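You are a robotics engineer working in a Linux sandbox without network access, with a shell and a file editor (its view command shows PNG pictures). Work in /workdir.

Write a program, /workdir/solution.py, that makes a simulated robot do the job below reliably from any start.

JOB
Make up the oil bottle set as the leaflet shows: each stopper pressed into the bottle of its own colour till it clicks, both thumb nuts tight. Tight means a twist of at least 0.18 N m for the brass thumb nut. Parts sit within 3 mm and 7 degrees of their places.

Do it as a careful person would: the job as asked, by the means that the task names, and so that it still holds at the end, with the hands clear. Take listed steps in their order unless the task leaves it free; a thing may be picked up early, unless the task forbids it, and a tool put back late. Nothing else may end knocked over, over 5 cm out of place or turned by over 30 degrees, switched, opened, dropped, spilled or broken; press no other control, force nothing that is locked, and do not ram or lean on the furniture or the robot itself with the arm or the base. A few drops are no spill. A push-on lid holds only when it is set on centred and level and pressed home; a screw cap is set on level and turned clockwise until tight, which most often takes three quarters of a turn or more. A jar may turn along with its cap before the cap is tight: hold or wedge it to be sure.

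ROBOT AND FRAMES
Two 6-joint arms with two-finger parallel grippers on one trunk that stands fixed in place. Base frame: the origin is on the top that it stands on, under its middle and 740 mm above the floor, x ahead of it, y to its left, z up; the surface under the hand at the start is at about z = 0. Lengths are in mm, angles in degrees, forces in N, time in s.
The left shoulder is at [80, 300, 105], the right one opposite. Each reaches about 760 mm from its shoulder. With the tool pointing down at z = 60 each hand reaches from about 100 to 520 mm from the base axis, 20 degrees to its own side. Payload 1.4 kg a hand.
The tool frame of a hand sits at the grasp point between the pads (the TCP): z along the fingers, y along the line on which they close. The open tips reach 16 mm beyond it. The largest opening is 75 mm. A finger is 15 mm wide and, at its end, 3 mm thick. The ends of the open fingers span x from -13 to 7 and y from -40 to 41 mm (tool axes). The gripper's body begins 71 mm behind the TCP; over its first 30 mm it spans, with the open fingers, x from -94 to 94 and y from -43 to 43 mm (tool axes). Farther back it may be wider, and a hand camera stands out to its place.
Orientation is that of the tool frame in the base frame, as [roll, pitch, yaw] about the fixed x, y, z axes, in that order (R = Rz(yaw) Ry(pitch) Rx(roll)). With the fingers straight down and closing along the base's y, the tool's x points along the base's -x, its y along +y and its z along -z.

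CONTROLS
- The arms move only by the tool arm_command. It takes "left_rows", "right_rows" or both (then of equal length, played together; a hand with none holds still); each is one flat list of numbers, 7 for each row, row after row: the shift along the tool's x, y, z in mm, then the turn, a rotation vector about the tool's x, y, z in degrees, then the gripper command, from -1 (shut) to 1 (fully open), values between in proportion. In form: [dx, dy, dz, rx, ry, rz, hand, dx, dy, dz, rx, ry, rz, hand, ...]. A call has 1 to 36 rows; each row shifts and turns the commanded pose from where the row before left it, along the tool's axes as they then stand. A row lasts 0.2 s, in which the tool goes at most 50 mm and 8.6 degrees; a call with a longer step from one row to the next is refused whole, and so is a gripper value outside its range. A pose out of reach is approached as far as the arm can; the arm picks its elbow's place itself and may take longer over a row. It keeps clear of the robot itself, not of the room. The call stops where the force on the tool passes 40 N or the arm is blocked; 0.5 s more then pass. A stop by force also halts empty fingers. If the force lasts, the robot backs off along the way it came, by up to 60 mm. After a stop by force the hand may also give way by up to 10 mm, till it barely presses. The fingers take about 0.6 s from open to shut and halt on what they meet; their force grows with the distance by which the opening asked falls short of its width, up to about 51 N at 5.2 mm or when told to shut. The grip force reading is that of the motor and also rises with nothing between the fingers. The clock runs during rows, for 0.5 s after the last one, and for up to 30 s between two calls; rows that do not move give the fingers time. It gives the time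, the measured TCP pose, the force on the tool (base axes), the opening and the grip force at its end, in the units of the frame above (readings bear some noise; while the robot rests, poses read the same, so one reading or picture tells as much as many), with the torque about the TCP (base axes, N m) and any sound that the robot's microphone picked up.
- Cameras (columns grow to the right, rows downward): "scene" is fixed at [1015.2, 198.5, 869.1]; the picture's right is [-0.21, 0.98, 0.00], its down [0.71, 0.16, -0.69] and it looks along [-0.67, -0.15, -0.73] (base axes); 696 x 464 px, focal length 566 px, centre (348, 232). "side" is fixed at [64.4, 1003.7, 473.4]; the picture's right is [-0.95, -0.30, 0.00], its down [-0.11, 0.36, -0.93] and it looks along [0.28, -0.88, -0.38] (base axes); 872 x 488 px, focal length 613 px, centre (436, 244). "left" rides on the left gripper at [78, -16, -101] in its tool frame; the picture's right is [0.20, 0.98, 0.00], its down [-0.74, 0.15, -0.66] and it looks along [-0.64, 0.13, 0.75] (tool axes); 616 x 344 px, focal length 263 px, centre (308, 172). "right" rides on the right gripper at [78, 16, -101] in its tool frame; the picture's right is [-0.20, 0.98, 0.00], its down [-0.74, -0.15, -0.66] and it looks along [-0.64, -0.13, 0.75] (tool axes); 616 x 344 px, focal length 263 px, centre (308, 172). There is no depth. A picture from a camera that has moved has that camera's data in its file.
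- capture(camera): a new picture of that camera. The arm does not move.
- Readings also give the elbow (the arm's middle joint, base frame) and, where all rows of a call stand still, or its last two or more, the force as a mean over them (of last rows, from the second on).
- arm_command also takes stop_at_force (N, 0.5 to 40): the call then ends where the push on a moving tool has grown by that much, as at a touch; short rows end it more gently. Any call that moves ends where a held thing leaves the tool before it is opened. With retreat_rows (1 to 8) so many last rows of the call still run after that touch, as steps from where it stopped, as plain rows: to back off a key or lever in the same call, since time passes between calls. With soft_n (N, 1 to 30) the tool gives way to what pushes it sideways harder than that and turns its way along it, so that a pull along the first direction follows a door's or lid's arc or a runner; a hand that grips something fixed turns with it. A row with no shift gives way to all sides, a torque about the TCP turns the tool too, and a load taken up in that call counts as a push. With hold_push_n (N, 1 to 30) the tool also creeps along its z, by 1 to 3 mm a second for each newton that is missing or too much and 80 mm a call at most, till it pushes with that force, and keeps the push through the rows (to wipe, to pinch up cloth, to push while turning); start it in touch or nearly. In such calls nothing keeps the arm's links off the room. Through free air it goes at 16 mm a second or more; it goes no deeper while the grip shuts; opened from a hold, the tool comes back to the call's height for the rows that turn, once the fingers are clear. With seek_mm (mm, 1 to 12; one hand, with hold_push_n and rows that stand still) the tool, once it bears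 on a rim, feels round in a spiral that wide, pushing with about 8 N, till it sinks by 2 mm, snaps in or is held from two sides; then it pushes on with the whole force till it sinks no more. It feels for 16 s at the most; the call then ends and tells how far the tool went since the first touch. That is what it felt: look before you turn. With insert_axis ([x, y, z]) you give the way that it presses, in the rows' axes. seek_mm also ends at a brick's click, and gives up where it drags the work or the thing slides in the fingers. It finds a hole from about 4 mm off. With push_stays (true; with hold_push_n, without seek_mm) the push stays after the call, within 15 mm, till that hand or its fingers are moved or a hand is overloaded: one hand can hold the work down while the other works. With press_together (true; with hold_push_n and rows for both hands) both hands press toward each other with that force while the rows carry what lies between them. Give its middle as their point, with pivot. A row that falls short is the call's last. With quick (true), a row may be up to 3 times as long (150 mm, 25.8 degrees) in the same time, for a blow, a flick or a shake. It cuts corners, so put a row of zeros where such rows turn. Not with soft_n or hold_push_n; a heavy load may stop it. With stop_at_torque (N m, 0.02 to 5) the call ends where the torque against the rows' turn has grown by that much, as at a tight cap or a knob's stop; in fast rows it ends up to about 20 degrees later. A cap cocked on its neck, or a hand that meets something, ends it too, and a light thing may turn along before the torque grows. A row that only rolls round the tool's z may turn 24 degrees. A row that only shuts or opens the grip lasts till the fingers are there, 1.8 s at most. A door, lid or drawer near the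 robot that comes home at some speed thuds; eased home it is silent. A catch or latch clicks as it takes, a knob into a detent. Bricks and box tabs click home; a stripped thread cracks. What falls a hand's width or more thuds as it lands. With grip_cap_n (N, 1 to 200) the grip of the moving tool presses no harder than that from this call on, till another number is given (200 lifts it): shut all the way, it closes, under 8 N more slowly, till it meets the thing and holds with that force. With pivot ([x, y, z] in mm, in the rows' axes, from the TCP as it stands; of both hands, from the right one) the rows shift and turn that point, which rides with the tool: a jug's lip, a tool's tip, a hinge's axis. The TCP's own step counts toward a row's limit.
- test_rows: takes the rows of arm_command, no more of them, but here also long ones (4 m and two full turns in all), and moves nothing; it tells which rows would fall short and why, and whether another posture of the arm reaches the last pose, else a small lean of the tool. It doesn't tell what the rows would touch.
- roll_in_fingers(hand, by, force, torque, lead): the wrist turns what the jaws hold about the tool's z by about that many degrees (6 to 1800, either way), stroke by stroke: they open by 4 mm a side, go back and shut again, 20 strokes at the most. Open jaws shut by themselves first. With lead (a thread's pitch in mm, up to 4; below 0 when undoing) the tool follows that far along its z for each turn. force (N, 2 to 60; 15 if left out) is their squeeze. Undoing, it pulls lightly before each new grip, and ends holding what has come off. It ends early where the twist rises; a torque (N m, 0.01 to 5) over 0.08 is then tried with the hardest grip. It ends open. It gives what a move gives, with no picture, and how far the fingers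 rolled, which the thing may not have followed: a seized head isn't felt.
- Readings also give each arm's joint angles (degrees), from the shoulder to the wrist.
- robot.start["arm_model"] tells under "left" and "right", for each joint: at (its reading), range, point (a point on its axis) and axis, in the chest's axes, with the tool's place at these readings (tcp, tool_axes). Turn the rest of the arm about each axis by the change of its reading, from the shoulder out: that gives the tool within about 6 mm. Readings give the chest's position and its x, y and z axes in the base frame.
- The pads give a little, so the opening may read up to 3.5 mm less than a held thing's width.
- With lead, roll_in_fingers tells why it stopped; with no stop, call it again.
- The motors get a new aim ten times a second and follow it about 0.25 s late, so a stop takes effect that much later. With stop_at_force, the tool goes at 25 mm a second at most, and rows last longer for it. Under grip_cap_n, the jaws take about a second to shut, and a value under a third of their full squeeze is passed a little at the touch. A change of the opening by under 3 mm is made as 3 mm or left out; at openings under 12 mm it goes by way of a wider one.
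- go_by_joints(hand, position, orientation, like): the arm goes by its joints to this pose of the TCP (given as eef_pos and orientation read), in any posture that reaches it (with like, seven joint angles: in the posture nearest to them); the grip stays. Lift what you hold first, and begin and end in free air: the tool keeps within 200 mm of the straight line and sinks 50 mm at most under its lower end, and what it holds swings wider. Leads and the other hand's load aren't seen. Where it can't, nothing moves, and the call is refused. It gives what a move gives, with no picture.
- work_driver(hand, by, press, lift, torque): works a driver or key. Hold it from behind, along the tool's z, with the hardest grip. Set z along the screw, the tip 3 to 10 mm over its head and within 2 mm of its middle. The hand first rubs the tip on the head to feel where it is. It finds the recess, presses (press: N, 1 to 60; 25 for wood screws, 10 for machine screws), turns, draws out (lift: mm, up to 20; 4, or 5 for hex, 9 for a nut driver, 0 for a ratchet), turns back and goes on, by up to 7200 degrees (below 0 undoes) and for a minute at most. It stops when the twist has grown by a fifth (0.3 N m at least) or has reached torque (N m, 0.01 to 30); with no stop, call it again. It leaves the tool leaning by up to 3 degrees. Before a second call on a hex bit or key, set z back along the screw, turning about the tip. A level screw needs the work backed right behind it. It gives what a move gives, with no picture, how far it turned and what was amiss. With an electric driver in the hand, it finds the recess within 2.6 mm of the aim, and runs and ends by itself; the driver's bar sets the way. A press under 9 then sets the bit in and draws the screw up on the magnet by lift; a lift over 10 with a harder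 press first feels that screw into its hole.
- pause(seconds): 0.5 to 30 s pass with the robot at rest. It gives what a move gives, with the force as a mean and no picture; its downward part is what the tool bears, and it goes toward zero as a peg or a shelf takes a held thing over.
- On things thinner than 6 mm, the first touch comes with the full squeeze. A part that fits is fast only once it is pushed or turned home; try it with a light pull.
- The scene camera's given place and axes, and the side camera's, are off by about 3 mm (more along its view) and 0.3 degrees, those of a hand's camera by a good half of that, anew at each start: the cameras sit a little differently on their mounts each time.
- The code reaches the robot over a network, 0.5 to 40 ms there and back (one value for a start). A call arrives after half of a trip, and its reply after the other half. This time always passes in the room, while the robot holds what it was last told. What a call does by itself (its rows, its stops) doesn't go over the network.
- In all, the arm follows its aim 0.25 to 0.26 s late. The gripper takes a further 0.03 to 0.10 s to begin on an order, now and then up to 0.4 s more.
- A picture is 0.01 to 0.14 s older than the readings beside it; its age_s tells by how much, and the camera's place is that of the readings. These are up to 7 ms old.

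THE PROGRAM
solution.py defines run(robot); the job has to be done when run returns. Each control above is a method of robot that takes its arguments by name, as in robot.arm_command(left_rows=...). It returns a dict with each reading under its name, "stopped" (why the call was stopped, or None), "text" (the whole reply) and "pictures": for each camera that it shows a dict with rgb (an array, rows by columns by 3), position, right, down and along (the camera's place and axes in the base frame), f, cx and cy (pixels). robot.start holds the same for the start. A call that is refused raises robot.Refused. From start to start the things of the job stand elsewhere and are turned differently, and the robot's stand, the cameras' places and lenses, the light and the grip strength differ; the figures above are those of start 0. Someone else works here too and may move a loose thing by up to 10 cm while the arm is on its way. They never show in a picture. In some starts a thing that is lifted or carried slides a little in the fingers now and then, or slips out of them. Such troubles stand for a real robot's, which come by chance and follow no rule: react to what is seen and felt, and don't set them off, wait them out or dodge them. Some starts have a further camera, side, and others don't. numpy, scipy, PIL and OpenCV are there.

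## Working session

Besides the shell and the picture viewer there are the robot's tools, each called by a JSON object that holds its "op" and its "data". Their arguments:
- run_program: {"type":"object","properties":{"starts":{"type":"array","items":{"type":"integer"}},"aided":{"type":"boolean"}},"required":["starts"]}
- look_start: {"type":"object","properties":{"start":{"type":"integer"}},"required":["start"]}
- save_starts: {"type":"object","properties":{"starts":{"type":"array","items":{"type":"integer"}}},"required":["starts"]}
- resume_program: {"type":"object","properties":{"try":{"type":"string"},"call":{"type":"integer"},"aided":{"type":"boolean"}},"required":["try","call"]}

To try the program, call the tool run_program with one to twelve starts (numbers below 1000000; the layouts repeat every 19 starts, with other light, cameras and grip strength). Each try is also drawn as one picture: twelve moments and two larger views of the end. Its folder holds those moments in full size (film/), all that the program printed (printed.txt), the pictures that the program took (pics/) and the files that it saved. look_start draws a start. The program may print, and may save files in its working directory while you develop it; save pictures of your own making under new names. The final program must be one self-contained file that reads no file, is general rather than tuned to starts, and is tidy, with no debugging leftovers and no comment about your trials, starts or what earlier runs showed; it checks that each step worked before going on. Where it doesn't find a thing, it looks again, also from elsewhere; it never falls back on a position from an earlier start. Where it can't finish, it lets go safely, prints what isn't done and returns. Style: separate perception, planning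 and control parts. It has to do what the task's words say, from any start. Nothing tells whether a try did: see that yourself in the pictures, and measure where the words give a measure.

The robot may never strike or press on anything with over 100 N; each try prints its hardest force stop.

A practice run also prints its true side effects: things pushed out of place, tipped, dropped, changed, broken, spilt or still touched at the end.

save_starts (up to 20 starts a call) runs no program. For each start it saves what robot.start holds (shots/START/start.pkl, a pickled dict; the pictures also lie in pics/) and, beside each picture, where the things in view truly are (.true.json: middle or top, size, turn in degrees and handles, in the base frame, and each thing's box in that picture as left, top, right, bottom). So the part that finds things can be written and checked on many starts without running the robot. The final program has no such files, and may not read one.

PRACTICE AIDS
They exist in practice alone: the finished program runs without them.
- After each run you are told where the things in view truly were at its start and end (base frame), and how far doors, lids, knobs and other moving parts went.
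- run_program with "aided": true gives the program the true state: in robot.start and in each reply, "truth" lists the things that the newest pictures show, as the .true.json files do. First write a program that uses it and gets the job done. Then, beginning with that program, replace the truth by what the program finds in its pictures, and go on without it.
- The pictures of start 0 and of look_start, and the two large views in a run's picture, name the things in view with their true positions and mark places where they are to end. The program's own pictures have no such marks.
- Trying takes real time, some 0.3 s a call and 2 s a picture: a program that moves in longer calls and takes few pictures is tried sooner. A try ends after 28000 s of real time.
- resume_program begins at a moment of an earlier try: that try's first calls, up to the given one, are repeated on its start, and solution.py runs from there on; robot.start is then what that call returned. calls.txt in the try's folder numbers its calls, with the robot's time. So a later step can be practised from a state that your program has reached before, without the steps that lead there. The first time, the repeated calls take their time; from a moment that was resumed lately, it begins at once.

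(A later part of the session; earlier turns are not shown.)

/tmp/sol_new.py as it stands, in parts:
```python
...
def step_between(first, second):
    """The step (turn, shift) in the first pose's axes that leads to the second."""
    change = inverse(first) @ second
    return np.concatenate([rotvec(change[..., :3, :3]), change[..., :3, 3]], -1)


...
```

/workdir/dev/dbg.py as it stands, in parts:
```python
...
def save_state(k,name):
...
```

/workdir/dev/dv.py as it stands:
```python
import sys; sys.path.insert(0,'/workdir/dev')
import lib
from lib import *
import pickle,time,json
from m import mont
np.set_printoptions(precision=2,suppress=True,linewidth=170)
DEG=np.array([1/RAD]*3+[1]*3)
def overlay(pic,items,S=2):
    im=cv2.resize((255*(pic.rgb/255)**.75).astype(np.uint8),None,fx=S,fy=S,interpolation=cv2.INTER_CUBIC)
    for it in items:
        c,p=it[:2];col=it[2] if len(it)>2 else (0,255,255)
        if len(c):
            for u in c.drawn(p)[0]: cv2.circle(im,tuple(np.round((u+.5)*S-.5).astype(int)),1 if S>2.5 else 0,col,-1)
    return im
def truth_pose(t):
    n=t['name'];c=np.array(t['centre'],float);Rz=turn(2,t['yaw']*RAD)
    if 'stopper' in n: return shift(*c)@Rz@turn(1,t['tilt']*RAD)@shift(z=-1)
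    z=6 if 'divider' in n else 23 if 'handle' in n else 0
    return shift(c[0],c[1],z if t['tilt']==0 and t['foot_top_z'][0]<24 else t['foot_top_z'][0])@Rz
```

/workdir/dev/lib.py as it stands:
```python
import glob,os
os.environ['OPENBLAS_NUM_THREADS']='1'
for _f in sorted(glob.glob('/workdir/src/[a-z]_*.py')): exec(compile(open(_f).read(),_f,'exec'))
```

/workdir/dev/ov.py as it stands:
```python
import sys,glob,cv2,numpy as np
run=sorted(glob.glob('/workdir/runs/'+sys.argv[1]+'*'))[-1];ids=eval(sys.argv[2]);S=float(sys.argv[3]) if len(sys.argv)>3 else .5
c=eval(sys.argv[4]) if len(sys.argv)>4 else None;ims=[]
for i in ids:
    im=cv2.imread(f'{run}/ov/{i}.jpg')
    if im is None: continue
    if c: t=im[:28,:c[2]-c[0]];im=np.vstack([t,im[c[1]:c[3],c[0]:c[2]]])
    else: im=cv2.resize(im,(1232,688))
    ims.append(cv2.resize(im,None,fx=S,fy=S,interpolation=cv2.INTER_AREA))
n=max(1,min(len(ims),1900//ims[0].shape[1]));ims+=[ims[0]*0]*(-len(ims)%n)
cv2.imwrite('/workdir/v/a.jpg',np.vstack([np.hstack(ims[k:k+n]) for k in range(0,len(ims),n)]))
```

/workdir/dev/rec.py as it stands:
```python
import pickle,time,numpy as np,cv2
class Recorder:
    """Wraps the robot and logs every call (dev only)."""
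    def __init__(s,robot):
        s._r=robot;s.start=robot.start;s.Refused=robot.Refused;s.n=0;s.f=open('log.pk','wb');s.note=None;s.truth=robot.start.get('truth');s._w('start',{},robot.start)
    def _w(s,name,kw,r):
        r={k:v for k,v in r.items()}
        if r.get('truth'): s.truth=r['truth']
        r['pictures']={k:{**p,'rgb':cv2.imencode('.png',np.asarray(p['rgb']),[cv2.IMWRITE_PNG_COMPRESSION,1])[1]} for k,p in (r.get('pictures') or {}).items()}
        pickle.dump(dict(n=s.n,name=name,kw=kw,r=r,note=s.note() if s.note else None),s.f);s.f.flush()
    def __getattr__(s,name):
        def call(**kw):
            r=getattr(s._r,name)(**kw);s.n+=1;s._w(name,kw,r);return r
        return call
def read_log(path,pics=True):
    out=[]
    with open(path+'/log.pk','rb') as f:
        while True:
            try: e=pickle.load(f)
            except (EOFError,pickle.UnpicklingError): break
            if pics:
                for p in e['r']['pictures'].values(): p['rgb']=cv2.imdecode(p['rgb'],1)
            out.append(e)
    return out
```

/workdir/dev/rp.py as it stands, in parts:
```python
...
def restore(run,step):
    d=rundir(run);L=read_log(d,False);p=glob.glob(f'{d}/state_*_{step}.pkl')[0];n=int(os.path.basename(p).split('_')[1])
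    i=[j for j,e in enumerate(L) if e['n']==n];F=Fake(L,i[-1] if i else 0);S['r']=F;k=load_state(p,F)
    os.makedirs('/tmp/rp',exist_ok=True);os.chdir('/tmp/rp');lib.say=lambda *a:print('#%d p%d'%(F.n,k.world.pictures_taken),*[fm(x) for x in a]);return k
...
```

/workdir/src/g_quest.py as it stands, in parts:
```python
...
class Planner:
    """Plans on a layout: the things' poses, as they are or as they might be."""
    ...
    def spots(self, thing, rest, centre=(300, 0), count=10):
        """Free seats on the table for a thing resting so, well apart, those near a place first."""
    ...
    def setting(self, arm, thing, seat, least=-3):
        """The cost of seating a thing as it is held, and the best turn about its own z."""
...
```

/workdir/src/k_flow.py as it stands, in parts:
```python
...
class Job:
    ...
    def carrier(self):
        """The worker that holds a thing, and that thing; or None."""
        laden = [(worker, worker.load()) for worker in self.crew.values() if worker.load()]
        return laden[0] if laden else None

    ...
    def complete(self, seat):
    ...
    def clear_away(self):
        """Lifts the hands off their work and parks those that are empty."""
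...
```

View /workdir/v/a.jpg

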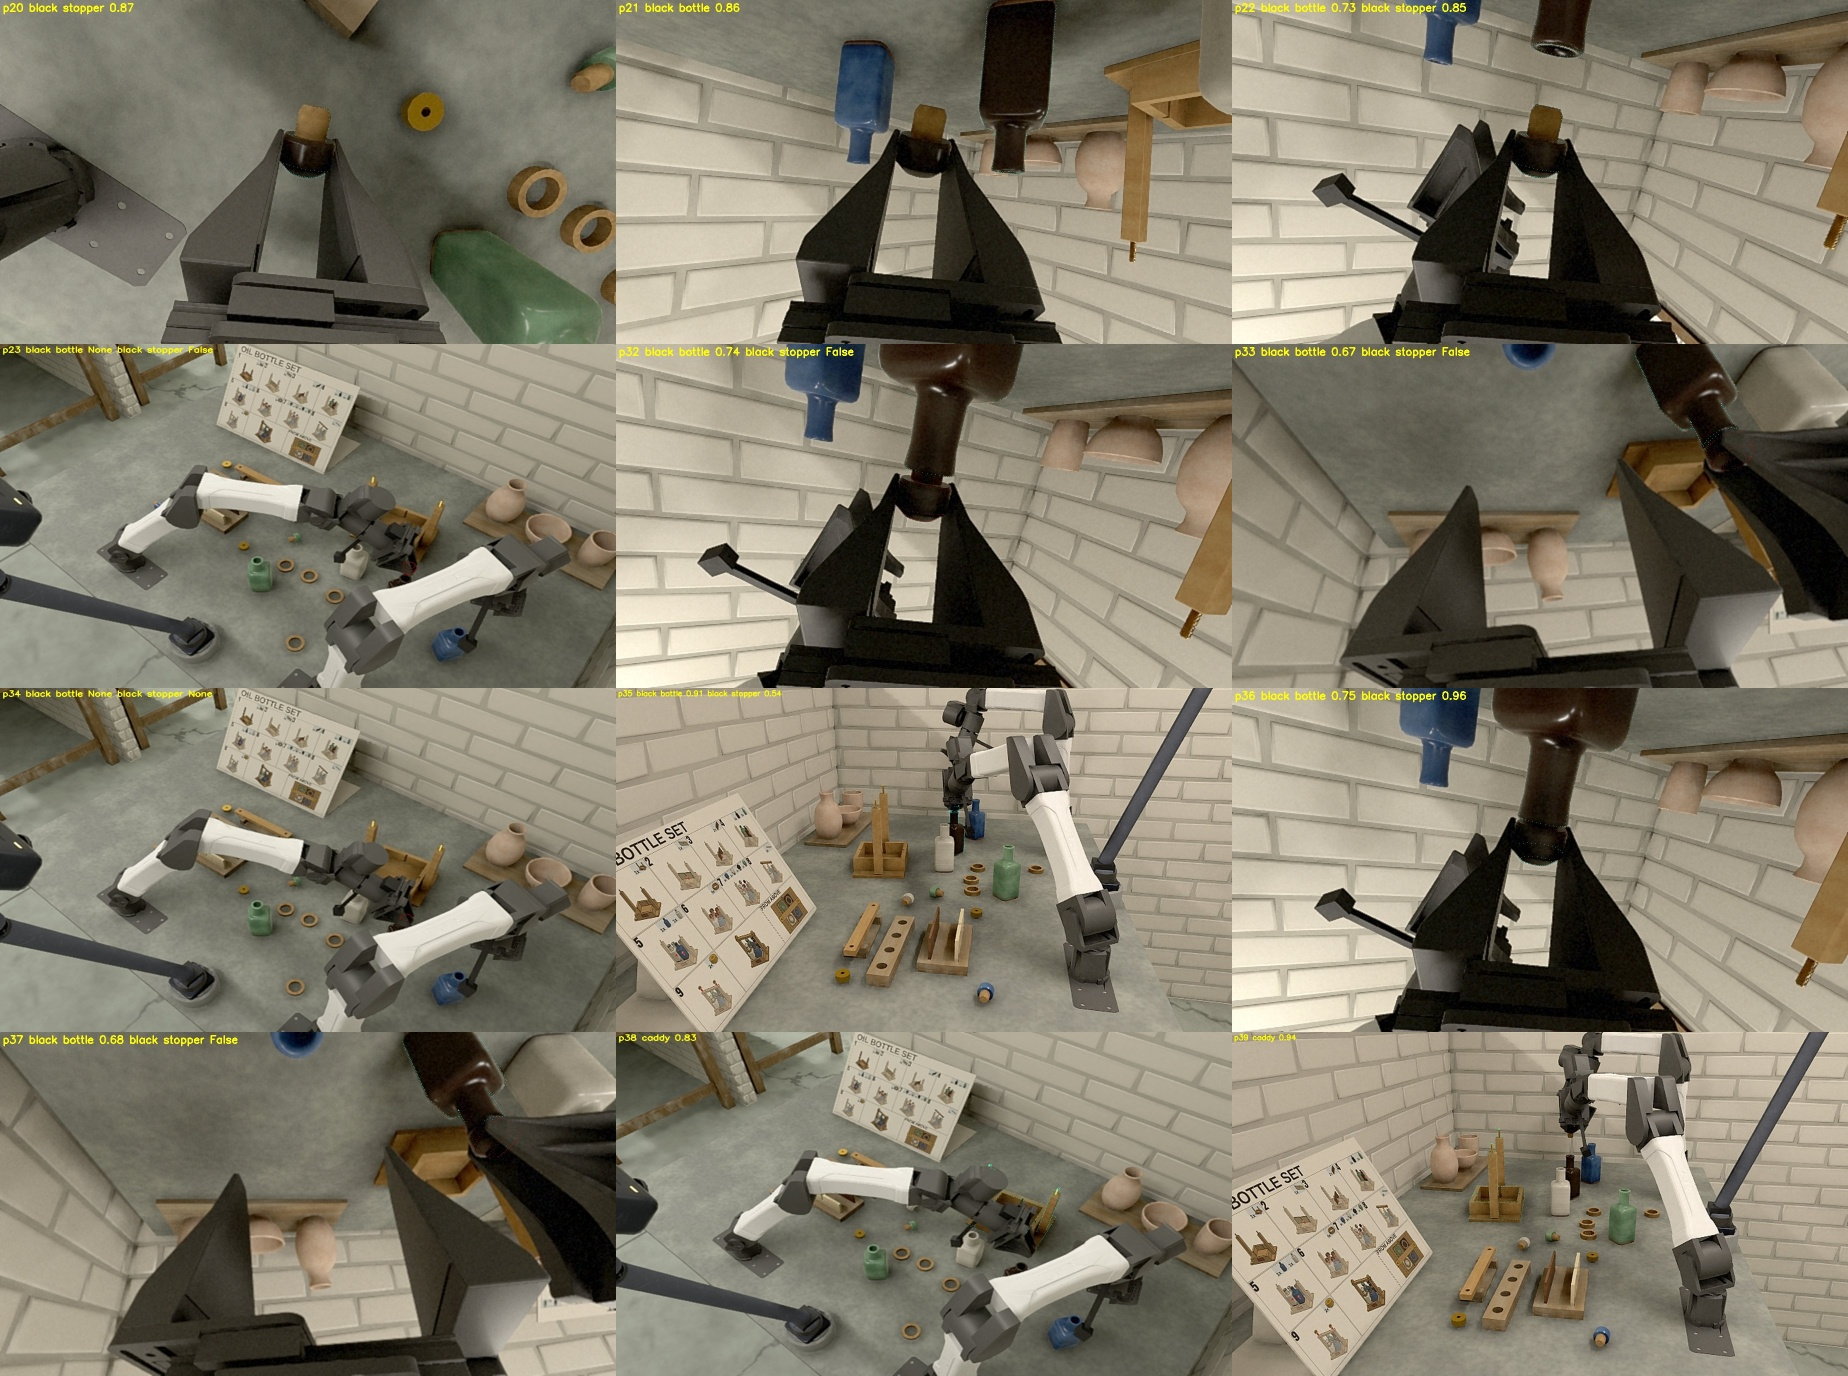

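```bash
cd /workdir && python dev/ov.py 045_start1000 "[22,28,30,32,36]" 1.6 "(500,100,740,400)"; cat dev/dbg.py | head -80
```

```text
from dv import *
import lib,os
from rec import Recorder
T0=time.time();S={'w':None,'r':None}
def fm(a): return '['+' '.join('%.1f'%v for v in a)+']' if isinstance(a,np.ndarray) else str(a)
def say(*a):
    if not a: return
    with open('say.txt','a') as f: f.write('%d #%d p%d '%(time.time()-T0,S['r'].n,S['w'].pictures_taken if S['w'] else 0)+' '.join(fm(x) for x in a)+'\n')
lib.say=say;lib.probe=lambda s:'';lib.DEG=DEG
_look=World.look
def look(s,names,*focus,**k):
    S['w']=s;r=_look(s,names,*focus,**k);os.makedirs('ov',exist_ok=True)
    for i,p in enumerate(s.pictures):
        it=[];n=s.pictures_taken-len(names)+1+i;R=[s.verdicts[t].get(p) for t in focus]
        for t,f in zip(focus,R):
            T=s.belief.between(p.camera,t)[0];it.append((Contour(p,t.kind.shape,T,s.scenery(p,[t])),T,(0,255,255) if f else (255,0,0)))
        im=overlay(p,it,2);cv2.putText(im,'p%d '%n+' '.join('%s %s'%(t.name,'%.2f'%f.matched if f else f) for t,f in zip(focus,R)),(5,22),0,.7,(255,255,0),2)
        cv2.imwrite('ov/%d.jpg'%n,im[...,::-1],[1,85])
    return r
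World.look=look
def wrap(robot):
    S['r']=Recorder(robot);return S['r']
def save_state(k,name):
    r=k.world.robot;k.world.robot=None;pic=k.world.pictures;k.world.pictures=[];k.world.verdicts={}
    for h in k.crew.values(): h.hand.robot=None
    kinds=[t.kind for t in k.world.things]
    for t in k.world.things: t.kind=None
    pickle.dump(k,open(f'state_{r.n}_{name}.pkl','wb'))
    for t,x in zip(k.world.things,kinds): t.kind=x
    k.world.robot=r;k.world.pictures=pic
    for h in k.crew.values(): h.hand.robot=r
def load_state(path,r):
    k=pickle.load(open(path,'rb'));k.world.robot=r;r.n=int(os.path.basename(path).split('_')[1]);S['w']=k.world;k.world.pictures=[]
    for t in k.world.things: t.kind=KINDS[t.name]
    for h in k.crew.values(): h.hand.robot=r
    return k
def tr(key):
    return [(t['centre'],t['yaw'],t['tilt']) for t in S['r'].truth or [] if key in t['name']]
```

View /workdir/v/a.jpg

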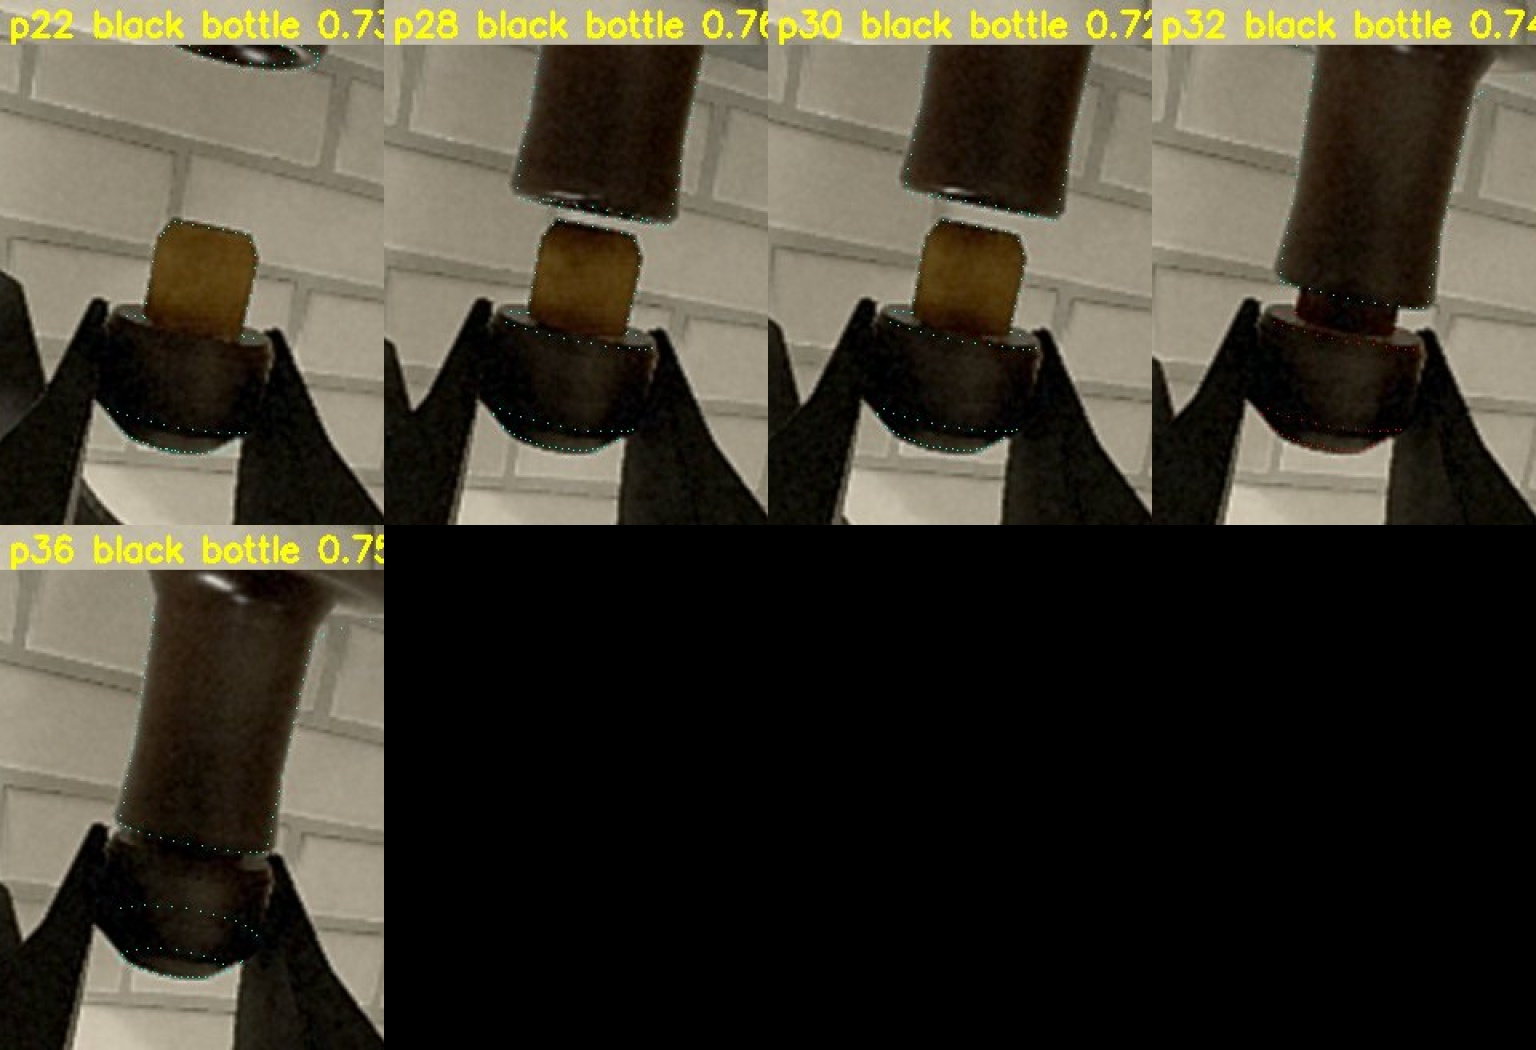

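```bash
cd /workdir && sed -n 1,341p src/b_shapes.py | grep -n "stopper" ; cat src/g_plan.py; cat > /tmp/t9.py <<'E'
import sys;sys.path.insert(0,'/workdir/dev')
from rp import *
k=restore('045_start1000','10');w=k.world
try: k.complete(k.seats[10])
except Setback as e: print('SB',e)
k.clear_away()
wk,t=k.carrier();print(step_between(np.eye(4),t.pose)*DEG)
P=Planner(w)
for rest in t.kind.rests:
    print(rest.round(2))
    st=P.spots(t,rest,count=3)
    for least in (1,-1,-3):
        print(least,np.round([P.setting(wk.arm,t,s,least)[0] for s in st]))
save_state(k,'x')
E
python /tmp/t9.py 2>&1 | tail -40
```

```text
216:def stopper_shape(paint):
338:    KINDS[_colour + " stopper"] = Kind(
339:        stopper_shape(_colour), [disc(13.2, 0, 18), disc(8, -16, 0)], 24,
# ======================================================================
# Planning: room to move in, and ways through it
# ======================================================================
FAR = 45.0
STRIDE = 1.5 * RAD
JOINT_WEIGHTS = np.array([1.0, 1.0, 0.9, 0.6, 0.5, 0.35])


class Space:
    """The room that an arm has, with its fingers so far open and a load (kind, pose in the tool).

    Obstacles are pairs of kind and pose.  The other arm is in any of some postures, or parked."""

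    def __init__(self, world, arm, obstacles, opening, load=None, postures=()):
        self.arm, self.load, self.opening = arm, load, round(opening)
        self.random = np.random.default_rng(world.pictures_taken)
        self.most_lean = load[0].most_lean * RAD if load else 0
        self.held = hand_balls(arm.side, self.opening)
        self.tips = LINK_COUNT + np.flatnonzero(self.held[:, 2] > -10)
        if load:
            balls = load[0].balls
            self.held = np.vstack([self.held, np.c_[carry(load[1], balls[:, :3]), balls[:, 3]]])
        self.obstacles = [(kind, inverse(pose), carry(pose, kind.bounds))
                          for kind, pose in obstacles]
        other = world.partner(arm)
        self.balls = [MAST, foot_balls(other.side)]
        for joints in postures if len(postures) else [parking(other.side)]:
            balls = world.robot_balls(other, joints)
            self.balls.append(np.vstack([balls[:LINK_COUNT], balls[LINK_COUNT::2] + (0, 0, 0, 15)]))
        self.low, self.high = world.fence()
        self.work = load if load and load[0].size > 150 else None

    def around(self, kind, pose):
        """From now on the arm's links keep clear of a thing that the hand is to hold there."""
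        self.work = (kind, pose) if kind.size > 150 else None
        return self

    def clearance(self, joints):
        """How far the arm stays from everything at these readings, up to FAR."""
        shape, joints = joints.shape[:-1], joints.reshape(-1, 6)
        result = np.full(len(joints), -99.0)
        usable = np.flatnonzero(joint_room(joints) > 0)
        for part in np.array_split(usable, len(usable) // 500 + 1) if len(usable) else ():
            result[part] = self.gaps(joints[part]).min(1)
        return np.minimum(result, FAR).reshape(shape)

    def gaps(self, joints):
        """The clearance of each ball of the arm, for each set of readings."""
        middles, radii = arm_balls(self.arm.side, self.arm.bent(joints), self.held)
        middles = carry(self.arm.base(), middles)
        gaps = middles[..., 2] - radii
        gaps[:, self.tips] += 10
        walls = np.minimum(middles[..., :2] - self.low, self.high - middles[..., :2]).min(-1)
        gaps = np.minimum(gaps, walls - radii + 15)
        low, high = middles - (radii + FAR)[:, None], middles + (radii + FAR)[:, None]
        lowest, highest = low.min(1), high.max(1)

        def near(points):
            least, most = points.min(0), points.max(0)
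            rows = np.flatnonzero(((lowest < most) & (highest > least)).all(1))
            row, ball = np.nonzero(((low[rows] < most) & (high[rows] > least)).all(2))
            return rows[row], ball

        for kind, back, bounds in self.obstacles:
            at = near(bounds)
            gaps[at] = np.minimum(gaps[at], kind.distance(carry(back, middles[at])) - radii[at[1]])
        for balls in self.balls:
            at = near(np.vstack([balls[:, :3] - balls[:, 3:], balls[:, :3] + balls[:, 3:]]))
            apart = (cdist(middles[at], balls[:, :3]) - balls[:, 3]).min(1)
            gaps[at] = np.minimum(gaps[at], apart - radii[at[1]] - 10)
        if self.work:
            kind, pose = self.work
            pose = self.arm.tool_at(joints) @ pose if self.load else pose
            apart = kind.distance(carry(inverse(pose), middles[:, :LINK_COUNT]))
            gaps[:, :LINK_COUNT] = np.minimum(gaps[:, :LINK_COUNT], apart - radii[:LINK_COUNT])
        own = np.concatenate([np.tile(foot_balls(self.arm.side)[:, :3], (len(joints), 1, 1)),
                              middles[:, :5]], 1)
        bulk = LINK_COUNT + np.flatnonzero(self.held[:, 3] > 4)
        apart = np.linalg.norm(middles[:, bulk, None] - own[:, None], axis=-1).min(-1)
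        gaps[:, bulk] = np.minimum(gaps[:, bulk], apart - radii[bulk] - 36)
        return np.c_[gaps, 4 + 2 * room_to_itself(self.arm.side, joints, self.opening)]

    def lean(self, joints):
        """By how much the load leans from upright."""
        return np.arccos(np.clip(self.arm.tool_at(joints)[..., 2, :3] @ self.load[1][:3, 2], -1, 1))


def joint_distance(first, second):
    return np.linalg.norm((first - second) * JOINT_WEIGHTS, axis=-1)


LIFTS = np.array([(0, -1, 0, 0, 0, 0), (0, 0, -1, 0, 0, 0), (0, -1, 0.7, 0, 0, 0),
                  (0, -0.4, -0.8, 1.2, 0, 0)])


def within_range(joints, room=0.1 * RAD):
    return np.clip(joints, JOINT_LOW + room, JOINT_HIGH - room)


def stations(ends, count, width, random):
    """Joint angles that a way might pass: some lifted off its ends, and some at random."""
    lifts = np.vstack([LIFTS * size * RAD for size in (5, 11, 19, 30)])
    part = np.clip(random.uniform(-0.3, 1.3, (count, 1)), 0, 1)
    scatter = random.normal(size=(count, 6)) * random.uniform(0, width * RAD, (count, 1))
    scatter += LIFTS[random.integers(0, 4, count)] * random.uniform(0, 2 * width * RAD, (count, 1))
    return within_range(np.vstack([ends[0] + lifts, ends[1] + lifts,
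                                   ends[0] + (ends[1] - ends[0]) * part + scatter]), 1.5 * RAD)


def shortest_way(want, nodes):
    """The shortest way from the first node to the second, by way of others, that lacks no room."""
    lengths = joint_distance(nodes[:, None], nodes)
    costs, checked = lengths + 0.08, set()
    for _ in range(100):
        total, before = dijkstra(costs, indices=0, return_predecessors=True)
        if not np.isfinite(total[1]):
            break
        route = [1]
        while route[0] != 0:
            route.insert(0, before[route[0]])
        for edge in sorted(set(zip(route[:-1], route[1:])) - checked):
            joints = np.linspace(*nodes[list(edge)], int(lengths[edge] / STRIDE) + 3)
            lack = want(joints)
            if lack.max() > 0:
                away = joint_distance(nodes, joints[lack.argmax()])
                costs += 0.15 * (away[:, None] + away < 1.02 * lengths)
                costs[edge] = costs[edge[::-1]] = np.inf
                break
            checked.add(edge)
        else:
            return nodes[route[1:]]
    return None


def free_parts(want, starts, targets):
    """What part of each straight line in joint space can be gone before room is lacking."""
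    strides = STRIDE / np.maximum(joint_distance(starts, targets), STRIDE)
    gone, going = np.zeros(len(starts)), np.ones(len(starts), bool)
    while going.any():
        ahead = np.minimum(gone + strides, 1)
        going[going] = want((starts + (targets - starts) * ahead[:, None])[going]) <= 0
        gone[going] = ahead[going]
        going &= gone < 1
    return gone


def winding_way(want, ends, random):
    """A way that is found by growing chains of joint angles from both ends, till two meet."""
    trees = [[ends[:1]], [ends[1:]]]
    for own, other in [trees, trees[::-1]] * 20:
        tips, aims = (np.array([chain[-1] for chain in tree]) for tree in (own, other))
        meet = np.argsort(joint_distance(aims[:, None], tips).min(1)
                          * random.uniform(1, 3, len(aims)))[:6]
        scatter = random.normal(size=(40, 6)) * (np.ptp(ends, axis=0) / 2 + 35 * RAD)
        targets = np.vstack([aims[meet], ends.mean(0) + scatter])
        nearest = joint_distance(targets[:, None], tips).argmin(1)
        starts, level = tips[nearest], slice(-20, None)
        targets[level, 3] = starts[level, 1:4].sum(1) - targets[level, 1:3].sum(1)
        targets[level, 4] = starts[level, 4]
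        gone = free_parts(want, starts, targets)
        for k in np.flatnonzero(gone[:len(meet)] == 1):
            chain = np.vstack([own[nearest[k]], other[meet[k]][::-1]])
            chain = chain if own is trees[0] else chain[::-1]
            way = shortest_way(want, np.vstack([ends, chain[1:-1]]))
            return chain[1:] if way is None else way
        reached = starts + (targets - starts) * 0.8 * gone[:, None]
        own += [np.vstack([own[nearest[k]], reached[k]])
                for k in np.flatnonzero(joint_distance(starts, reached) > STRIDE)]
    return None


def find_way(space, start, goal):
    """Waypoints in joint space that lead to the goal with room to spare; None if none is found."""
    ends = np.array([start, goal])
    at_ends = space.gaps(ends)
    at_ends = np.minimum(at_ends - 1, at_ends * 0.8)
    least_room = min(joint_room(ends).min(), 0) - 0.1 * RAD
    most_lean = max(space.most_lean, space.lean(ends).max() + 2 * RAD) if space.most_lean else 0

    def lacking(margin, joints):
        """How much room is lacking at each of these joint angles; near the ends less will do."""
        away = joint_distance(joints[:, None], ends)[..., None] / RAD
        lack = (np.minimum(margin, (at_ends + 0.6 * away).min(1)) - space.gaps(joints)).max(1)
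        lack = np.maximum(lack, (least_room - joint_room(joints)) / RAD)
        return np.maximum(lack, (space.lean(joints) - most_lean) / RAD) if most_lean else lack

    for margin, count, width in ((22, 0, 0), (22, 200, 14), (15, 600, 25), (9, 900, 30),
                                 (4, 999, 15)):
        want, nodes = functools.partial(lacking, margin), stations(ends, count, width, space.random)
        way = shortest_way(want, np.vstack([ends, nodes[lacking(margin + 4, nodes) < 0][:160]]))
        if way is None and margin < 12:
            way = winding_way(want, ends, space.random)
            say("winding", margin, None if way is None else len(way))
        if way is not None:
            return way
    return None


def parking(side):
    """Joint angles at which an arm is high out of the other one's way."""
    return np.array([20 * side, -25, -25, -10, 0, 0]) * RAD


def facing(side, place):
    """Joint angles at which the hand's camera roughly faces a place on the table."""
    ahead, aside = place[0] - 60, place[1] - 300 * side
    return np.array([np.arctan2(aside, max(ahead, 60)), (np.hypot(ahead, aside) - 380) / 400,
                     0.1, -0.4, 0, 0])


def lookout(side):
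    """Joint angles from which the hand's camera overlooks its side of the table."""
    return np.array([10 * side, -46, 16, -4, -30 * side, 90 * side]) * RAD
#38 p14
#40 p15
#41 p15
#42 p16 == black stopper left 7.1 to black bottle [0.0 0.0 128.0] hold [0.0 -66.0 0.0 -5.9 0.0 9.5]
#43 p16
#44 p16
#46 p17
#48 p18
#49 p19   off [-0.3 -0.9 0.4] sunk 0.0
#50 p19
#50 p19 gripped black stopper opening 25.8
#51 p19
#53 p20
#54 p20
#56 p21
#57 p21
#61 p25    miss [0.0 0.2 0.2 -1.2 0.7 42.4] F [-1.3 0.2 -0.1]
#62 p25
#63 p25
#65 p27    miss [0.0 0.6 0.0 -0.8 2.5 16.9] F [-0.4 1.0 -0.3]
#66 p27
#68 p29    miss [0.4 1.7 -0.1 1.3 0.9 18.3] F [1.0 -0.8 0.7]
#69 p29
#71 p31    miss [-0.0 0.1 -0.1 -0.8 0.3 19.3] F [-0.1 0.0 -0.3]
#72 p31
#76 p35    miss [0.1 0.0 0.1 -0.9 -0.5 5.9] F [1.5 -0.9 1.2]
#76 p35   gate 16 0 height 5.9
#77 p35
#79 p37    miss [0.3 -31.0 0.1 3.0 0.2 4.6] F [-0.6 -0.4 0.5]
SB the black stopper has turned in the fingers
#80 p37
#83 p39
[   0.38 -146.56    0.49    3.24   -0.12   11.63]
[[-0.05  0.    1.    0.  ]
 [ 0.    1.    0.    0.  ]
 [-1.    0.   -0.05 13.3 ]
 [ 0.    0.    0.    1.  ]]
1 [inf inf inf inf inf inf inf inf inf inf inf inf inf inf inf inf inf inf inf inf inf inf inf inf inf inf inf inf inf inf inf inf inf inf inf inf]
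-1 [inf inf inf inf inf inf inf inf inf inf inf inf inf inf inf inf inf inf inf inf inf inf inf inf inf inf inf inf inf inf inf inf inf inf inf inf]
-3 [inf inf inf inf inf inf inf inf inf inf inf inf inf inf inf inf inf inf inf inf inf inf inf inf inf inf inf inf inf inf inf inf inf inf inf inf]
```

```bash
cd /workdir && sed -n 170,346p src/e_vision.py; sed -n 214,230p src/b_shapes.py; sed -n 250,341p src/b_shapes.py
```

```text
    def length(self):
        """Its length in the picture, in stretches of three pixels."""
        return len(np.unique((self.drawn(self.pose)[0] / 3).astype(int), axis=0))

    def suits(self, pose):
        """Whether another pose is so like its own that the same edges show."""
        return (np.abs(self.drawn(pose)[0] - self.drawn(self.pose)[0]).max() < 4
                and np.abs(step_between(self.pose, pose)[:3]).max() < 6 * RAD)

    def absorb(self, other, pose):
        """Adds the points of another contour, which has this pose in the first one's axes."""
        self.points = np.vstack([self.points, carry(pose, other.points)])
        self.across = np.vstack([self.across, other.across @ pose[:3, :3].T])
        self.paints, self.outer = np.r_[self.paints, other.paints], np.r_[self.outer, other.outer]

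    def drawn(self, pose, pick=slice(None)):
        """The pixels of the points and the edges' normals there, at one pose or at many."""
        across = self.across[pick] @ np.swapaxes(pose[..., :2, :3], -1, -2)
        return self.picture.project(carry(pose, self.points[pick])), unit(across)

    def slopes(self, pose):
        """How far each pixel moves, in its two axes, for a step of the pose."""
        seen = carry(pose, self.points)
        lens = np.zeros((len(seen), 2, 3))
        lens[:, 0, 0] = lens[:, 1, 1] = 1
        lens[:, :, 2] = -seen[:, :2] / seen[:, 2:]
        lens = lens * (self.picture.focal / seen[:, 2, None, None]) @ pose[:3, :3]
        return np.concatenate([np.cross(self.points[:, None], lens), lens], 2)

    def scores(self, poses, blur, most=90):
        """How well the edges and paints agree with the picture at each pose."""
        pick = thinned(np.flatnonzero(self.paints != FAINT), most)
        pixels, normals = self.drawn(poses, pick)
        flow = sample(self.picture.blurred("flow", blur), pixels)
        nx, ny = normals[..., 0], normals[..., 1]
        score = (flow[..., 0] * (nx * nx - ny * ny) + flow[..., 1] * 2 * nx * ny) * blur ** 0.6
        for paint in set(self.paints[pick]) - {CREASE}:
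            image, mine = self.picture.blurred(PAINTS[paint], blur), self.paints[pick] == paint
            aside = normals[:, mine] * (0.8 + blur * 0.7)
            score[:, mine] += 0.7 * (
                sample(image, pixels[:, mine] - aside)
                - 0.6 * self.outer[pick][mine] * sample(image, pixels[:, mine] + aside))
        return score.mean(1)

    def offsets(self, pose, reach):
        """How far along its normal each point's nearest edge lies, and how clear that is."""
        pixels, normals = self.drawn(pose)
        steps = np.arange(-reach - 1.5, reach + 1.51, 0.5)
        line = pixels[:, None] + normals[:, None] * steps[:, None]
        along = normals[:, None, ::-1] * (1, -1)
        values = sum(sample(self.picture.channels, line + along * k) for k in (-1, 0, 1)) / 3
        rise = np.linalg.norm(values[:, 4:] + values[:, 3:-1] - values[:, 1:-3] - values[:, :-4],
                              axis=2) / 2
        clear = (rise / (0.04 * values[:, 2:-2, 0] + 2.5))[:, 1:-1]
        steps = steps[3:-3]
        clear = (clear > 0.8) * clear ** 2 / (clear ** 2 + 4)
        clear *= (rise[:, 1:-1] >= rise[:, :-2]) & (rise[:, 1:-1] > rise[:, 2:])
        best = (clear * np.exp(-(steps / reach) ** 2 * 1.4)).argmax(1)
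        rows = np.arange(len(best))
        before, peak, after = (rise[rows, best + k] for k in range(3))
        fine = 0.25 * (before - after) / np.minimum(before - 2 * peak + after, -1e-6)
        return steps[best] + np.clip(fine, -0.5, 0.5), clear[rows, best]


def root_of(covariance):
    values, vectors = np.linalg.eigh(covariance)
    return vectors * np.sqrt(np.maximum(values, 0))


def search(contour, pose, covariance, effort=1200):
    """The best-scoring pose within the uncertainty about a pose, coarse to fine; and its score."""
    root = root_of(covariance)
    moves = contour.slopes(pose) @ root
    sizes, ways = np.linalg.eigh(np.einsum("nai,naj->ij", moves, moves) / len(moves))
    sizes, root = np.sqrt(np.maximum(sizes, 1e-9)), root @ ways
    blur = 1
    while blur < 16 and np.prod(np.maximum(1, 2.2 * sizes / blur)) > effort:
        blur *= 2
    random = np.random.default_rng(0)
    count = int(np.clip(3 * np.prod(np.maximum(1, 2.2 * sizes / blur)), 40, effort))
    tries = random.normal(size=(count, 6)) * 1.35 * (sizes > 0.3 * blur)
    tries[0] = 0
    for blur in [b for b in (16, 8, 4, 2, 1) if b <= blur] + [1]:
        steps = tries @ root.T
        poses = pose @ frame(rot(steps[:, :3]), steps[:, 3:])
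        scores = contour.scores(poses, blur)
        best = np.argsort(0.006 * dot(tries, tries) - scores)[:8]
        found = poses[best[0]], scores[best[0]]
        jitter = random.normal(size=(effort // 50, 8, 6)) * np.minimum(0.7, 0.6 * blur / sizes)
        jitter[0] = 0
        tries = (tries[best] + jitter).reshape(-1, 6)
    return found


class Fit:
    """A contour's pose, drawn onto the picture's edges from a start, under a prior.

    Blur and shading make a silhouette look a little too wide or too narrow, which is not to be
    taken for nearness; so its swelling, in pixels, is fitted along."""

    def __init__(self, contour, start, prior, covariance, reaches=(3, 2.5, 2)):
        self.contour, self.pose, self.length = contour, start, contour.length()
        scale = contour.picture.focal / np.linalg.norm(carry(start, contour.points.mean(0)))
        swelling = 0.2 ** 2 + (0.05 * scale) ** 2
        doubt = block_diag(covariance, swelling)
        for reach in reaches:
            offsets, clear = contour.offsets(self.pose, reach)
            pixels, normals = contour.drawn(self.pose)
            slopes = np.c_[np.einsum("na,nai->ni", normals, contour.slopes(self.pose)),
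                           contour.outer]
            trust = np.sqrt(20 * self.length) / len(pixels) / (0.25 * reach) ** 2
            away, step = np.r_[step_between(self.pose, prior), 0], np.zeros(7)
            for _ in range(4):
                weights = trust * clear / (1 + ((offsets - slopes @ step) / (0.25 * reach)) ** 2)
                information, pull = (slopes.T * weights) @ slopes, (slopes.T * weights) @ offsets
                step = away + doubt @ np.linalg.solve(np.eye(7) + information @ doubt,
                                                      pull - information @ away)
            self.pose = nudged(self.pose, step[:6])
        share = information[:6, 6] / (information[6, 6] + 1 / swelling)
        self.information = information[:6, :6] - np.outer(share, information[6, :6])
        self.pull = pull[:6] - share * pull[6] - self.information @ step[:6]
        matches = (np.abs(offsets - slopes @ step) < 0.9) * np.minimum(2.5 * clear, 1)
        self.matched = matches[contour.paints != FAINT].mean()
        away = step_between(self.pose, prior)
        self.surprise = away @ np.linalg.solve(covariance + spread(0.1, 0.2), away)

    def merit(self):
        return self.matched - 0.006 * self.surprise

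    def painted(self):
        """How much of what lies just inside the contour has the right paint."""
        contour = self.contour
        pixels, normals = contour.drawn(self.pose)
        inside = [sample(contour.picture.paint(PAINTS[paint]),
                         (pixels - 1.5 * normals)[None, contour.paints == paint])[0]
                  for paint in set(contour.paints) - {CREASE, FAINT}]
        return min([part.mean() for part in inside if len(part) > 0.2 * len(contour)], default=0)

    def measurement(self, scale=0.0):
        """The pose, information and pull for the filter, less what the shapes may be off, in their
        places and by so much of their size."""
        sight = np.r_[np.zeros(3), self.contour.points.mean(0) - inverse(self.pose)[:3, 3]]
        doubt = spread(0.1, 0.15) + np.outer(sight, sight) * scale ** 2
        soften = np.linalg.inv(np.eye(6) + self.information @ doubt)
        return self.pose, soften @ self.information, soften @ self.pull


class Camera(Node):
    """A camera that is fixed in the room or rides on an arm."""

    def __init__(self, belief, data, arm=None):
        axes = np.array([data["right"], data["down"], data["along"]]).T
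        pose = frame(Rotation.from_matrix(axes).as_matrix(), data["position"])
        if arm:
            super().__init__(belief, arm, inverse(arm.reading) @ pose, spread(0.2, 1.8))
        else:
            super().__init__(belief, None, pose, spread(0.35, (3, 3, 6)))
        self.data, self.tones = data, []

    def blockers(self, opening):
        back = inverse(self.pose)
        return [Solid(carry(back, solid.points)) for solid in gripper_solids(opening)]

    def lens(self, opening=None):
        return Lens(self.data, self.blockers(opening) if self.parent else [])

    def develop(self, data):
        return Picture(data, self, self.blockers(self.parent.opening) if self.parent else [])

    def table_tone(self, tones):
        """The table's tone in a picture, from pixels that look at it or at things on it."""
        usual = np.median(self.tones, 0) if self.tones else np.zeros(3)
        grey = tones[np.abs(tones[:, 1:] - usual[1:]).max(1) < (0.08 if self.tones else 0.22)]
        if len(grey) > 150:
            self.tones.append(np.r_[np.percentile(grey[:, 0], 60), np.median(grey[:, 1:], 0)])
            return np.float32(self.tones[-1])
        return np.float32(usual if self.tones else (4.8, 0, 0))


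def stopper_shape(paint):
    head, cork = [(13.1, 0), (13.1, 12.8), (8.5, 17.6)], [(5.9, -16), (7.9, -12.6), (7.9, 0)]
    return (Shape().turned([(7.9, 0), *head, (0, 18)], paint).turned([(0, -16), *cork], "oak")
            .rim(13.1, 12.8, (1, 0), (0.7, 0.7), "faint")
            .rim(8.4, 17.8, (0.7, 0.7), (0, 1), "faint")
            .rim(7.9, -0.1, (1, 0), (0, -1), "crease").plug(head).plug(cork))


def divider_shape(half, slot, band, paint):
    return Shape().boxes([((-61.5, -half, band[0]), (61.5, half, band[1])),
                          *mirrored((slot, -half, 0), (61.5, half, 56), [0])], paint)


def bar_shape(size, holes, radius, paint):
    shape = Shape().boxes([(np.multiply(size, (-0.5, -0.5, 0)), np.multiply(size, (0.5, 0.5, 1)))],
    hull: boxes (low corner, high corner, radius of the upright edges) that hold it.
    rests: its poses on the table, but for their place and turn; the usual one first.
    turns: how many turns about its own z look alike.
    mark: a point of it and the paint that shows there."""

    def __init__(self, shape, hull, turns, mark, rests=(np.eye(4),), carries=(), most_lean=0,
                 weight=0.1):
        self.shape, self.turns, self.mark, self.rests = shape, turns, mark, rests
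        self.most_lean, self.weight = most_lean, weight
        low, high, self.rounding = (np.array(column, float) for column in zip(*hull))
        self.middles, self.halves = (low + high) / 2, np.abs(high - low) / 2
        self.bounds = corners((self.middles - self.halves).min(0),
                              (self.middles + self.halves).max(0))
        self.middle, self.size = self.bounds.mean(0), np.linalg.norm(np.ptp(self.bounds, axis=0))
        self.carries, self.loaded = carries, Shape().join(shape, (0, 0, 0)) if carries else shape
        for name, at in carries:
            self.loaded.join(KINDS[name].shape, at)

    def period(self, rest):
        """After how many degrees about the upright it looks alike, resting so."""
        return 360 / self.turns if rest[2, 2] > 0.99 else 360

    def balls(self):
        """Balls (middle, radius) that roughly fill the hull."""
        balls = []
        for middle, half in zip(self.middles, self.halves):
            radius = max(half.min(), half.max() / 9)
            spans = [np.linspace(-h, h, int(h / radius + 1.7))
                     for h in np.maximum(half - radius, 0)]
            balls += [(*(middle + at), radius * 1.1) for at in itertools.product(*spans)]
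        return np.array(balls)

    def distance(self, points):
        """How far points in its axes lie outside the hull."""
        out = np.abs(points[..., None, :] - self.middles) - self.halves
        flat = out[..., :2] + self.rounding[:, None]
        flat = (np.linalg.norm(np.maximum(flat, 0), axis=-1) + np.minimum(flat.max(-1), 0)
                - self.rounding)
        high = out[..., 2]
        return (np.hypot(np.maximum(flat, 0), np.maximum(high, 0))
                + np.minimum(np.maximum(flat, high), 0)).min(-1)


def block(x, y, low, high, rounding=0, at=0):
    return (at - x, -y, low), (at + x, y, high), rounding


def disc(radius, low, high, at=0):
    return block(radius, radius, low, high, radius, at)


def lying(height, tilt=90):
    return shift(z=height) @ turn(1, tilt * RAD)


COLOURS = ("black", "green", "blue", "white")
KINDS = {}
KINDS["caddy"] = Kind(caddy_shape(), [
    block(94, 68, 0, 9), *[(*box, 0) for box in mirrored((57, -68, 0), (68, 68, 45), [0])
                           + mirrored((-68, 57, 0), (68, 68, 45), [1])],
    *[block(9, 10.5, 0, 184.2, 0, x) for x in STUDS], *[disc(3, 184, 209, x) for x in STUDS]],
    2, ((0, 0, 30), "oak"), most_lean=15, weight=3.8)
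KINDS["pale divider"] = Kind(divider_shape(3, 2.6, (0, 28), "pale"), [block(61.5, 3, 0, 56)],
                             2, ((0, 0, 20), "pale"), [shift(z=3) @ turn(0, np.pi / 2)])
KINDS["dark divider"] = Kind(divider_shape(2, 3.6, (28, 56), "dark"), [block(61.5, 2, 0, 56)],
                             2, ((0, 0, 36), "dark"), [shift(z=2) @ turn(0, np.pi / 2)])
KINDS["handle"] = Kind(bar_shape((192, 22, 12), STUDS, 4, "oak"), [block(96, 11, 0, 12)],
                       2, ((0, 0, 6), "oak"), weight=0.4)
KINDS["rack"] = Kind(bar_shape((150, 90, 20), (), 0, "beech"), [block(75, 45, 0, 20)],
                     1, ((0, 0, 20), "beech"),
                     carries=(("pale divider", (0, -24, 6)), ("dark divider", (0, 24, 6))))
KINDS["rest"] = Kind(rest_shape(), [block(67, 22, 0, 4), block(7, 22, 0, 23, 0, -60),
                                    block(7, 22, 0, 23, 0, 60)],
                     2, ((0, 0, 29), "oak"), carries=(("handle", (0, 0, 23)),))
KINDS["block"] = Kind(bar_shape((210, 40, 24), (-78, -26, 26, 78), 9.5, "beech"),
                      [block(105, 20, 0, 24)], 2, ((0, 0, 24), "beech"))
KINDS["leaflet"] = Kind(leaflet_shape(), [((-212, -2, -5), (212, 30, 300), 0)],
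                        1, ((126, 0, 48), "oak"), [turn(0, -29.5 * RAD)])
KINDS["collar"] = Kind(ring_shape(13.8, 19.9, 0, 11, "oak"), [disc(20, 0, 11)], 24,
                       ((0, 0, 8), "oak"), [np.eye(4), lying(19.9)])
KINDS["nut"] = Kind(nut_shape(), [disc(13, 0, 16)], 24, ((0, 0, 12), "brass"),
                    [np.eye(4), lying(12.7)], weight=0.4)
for _colour in COLOURS:
    KINDS[_colour + " bottle"] = Kind(
        bottle_shape(_colour),
        [block(25, 25, 0, 87, 7), block(19, 19, 80, 93, 10), disc(12, 90, 128)],
        4, ((0, 0, 50), _colour), [np.eye(4), lying(24.8)], most_lean=35, weight=2.3)
    KINDS[_colour + " stopper"] = Kind(
        stopper_shape(_colour), [disc(13.2, 0, 18), disc(8, -16, 0)], 24,
        ((0, 0, -8), "oak") if _colour in ("white", "black") else ((0, 0, 8), _colour),
        [lying(13.3, 93)])
```

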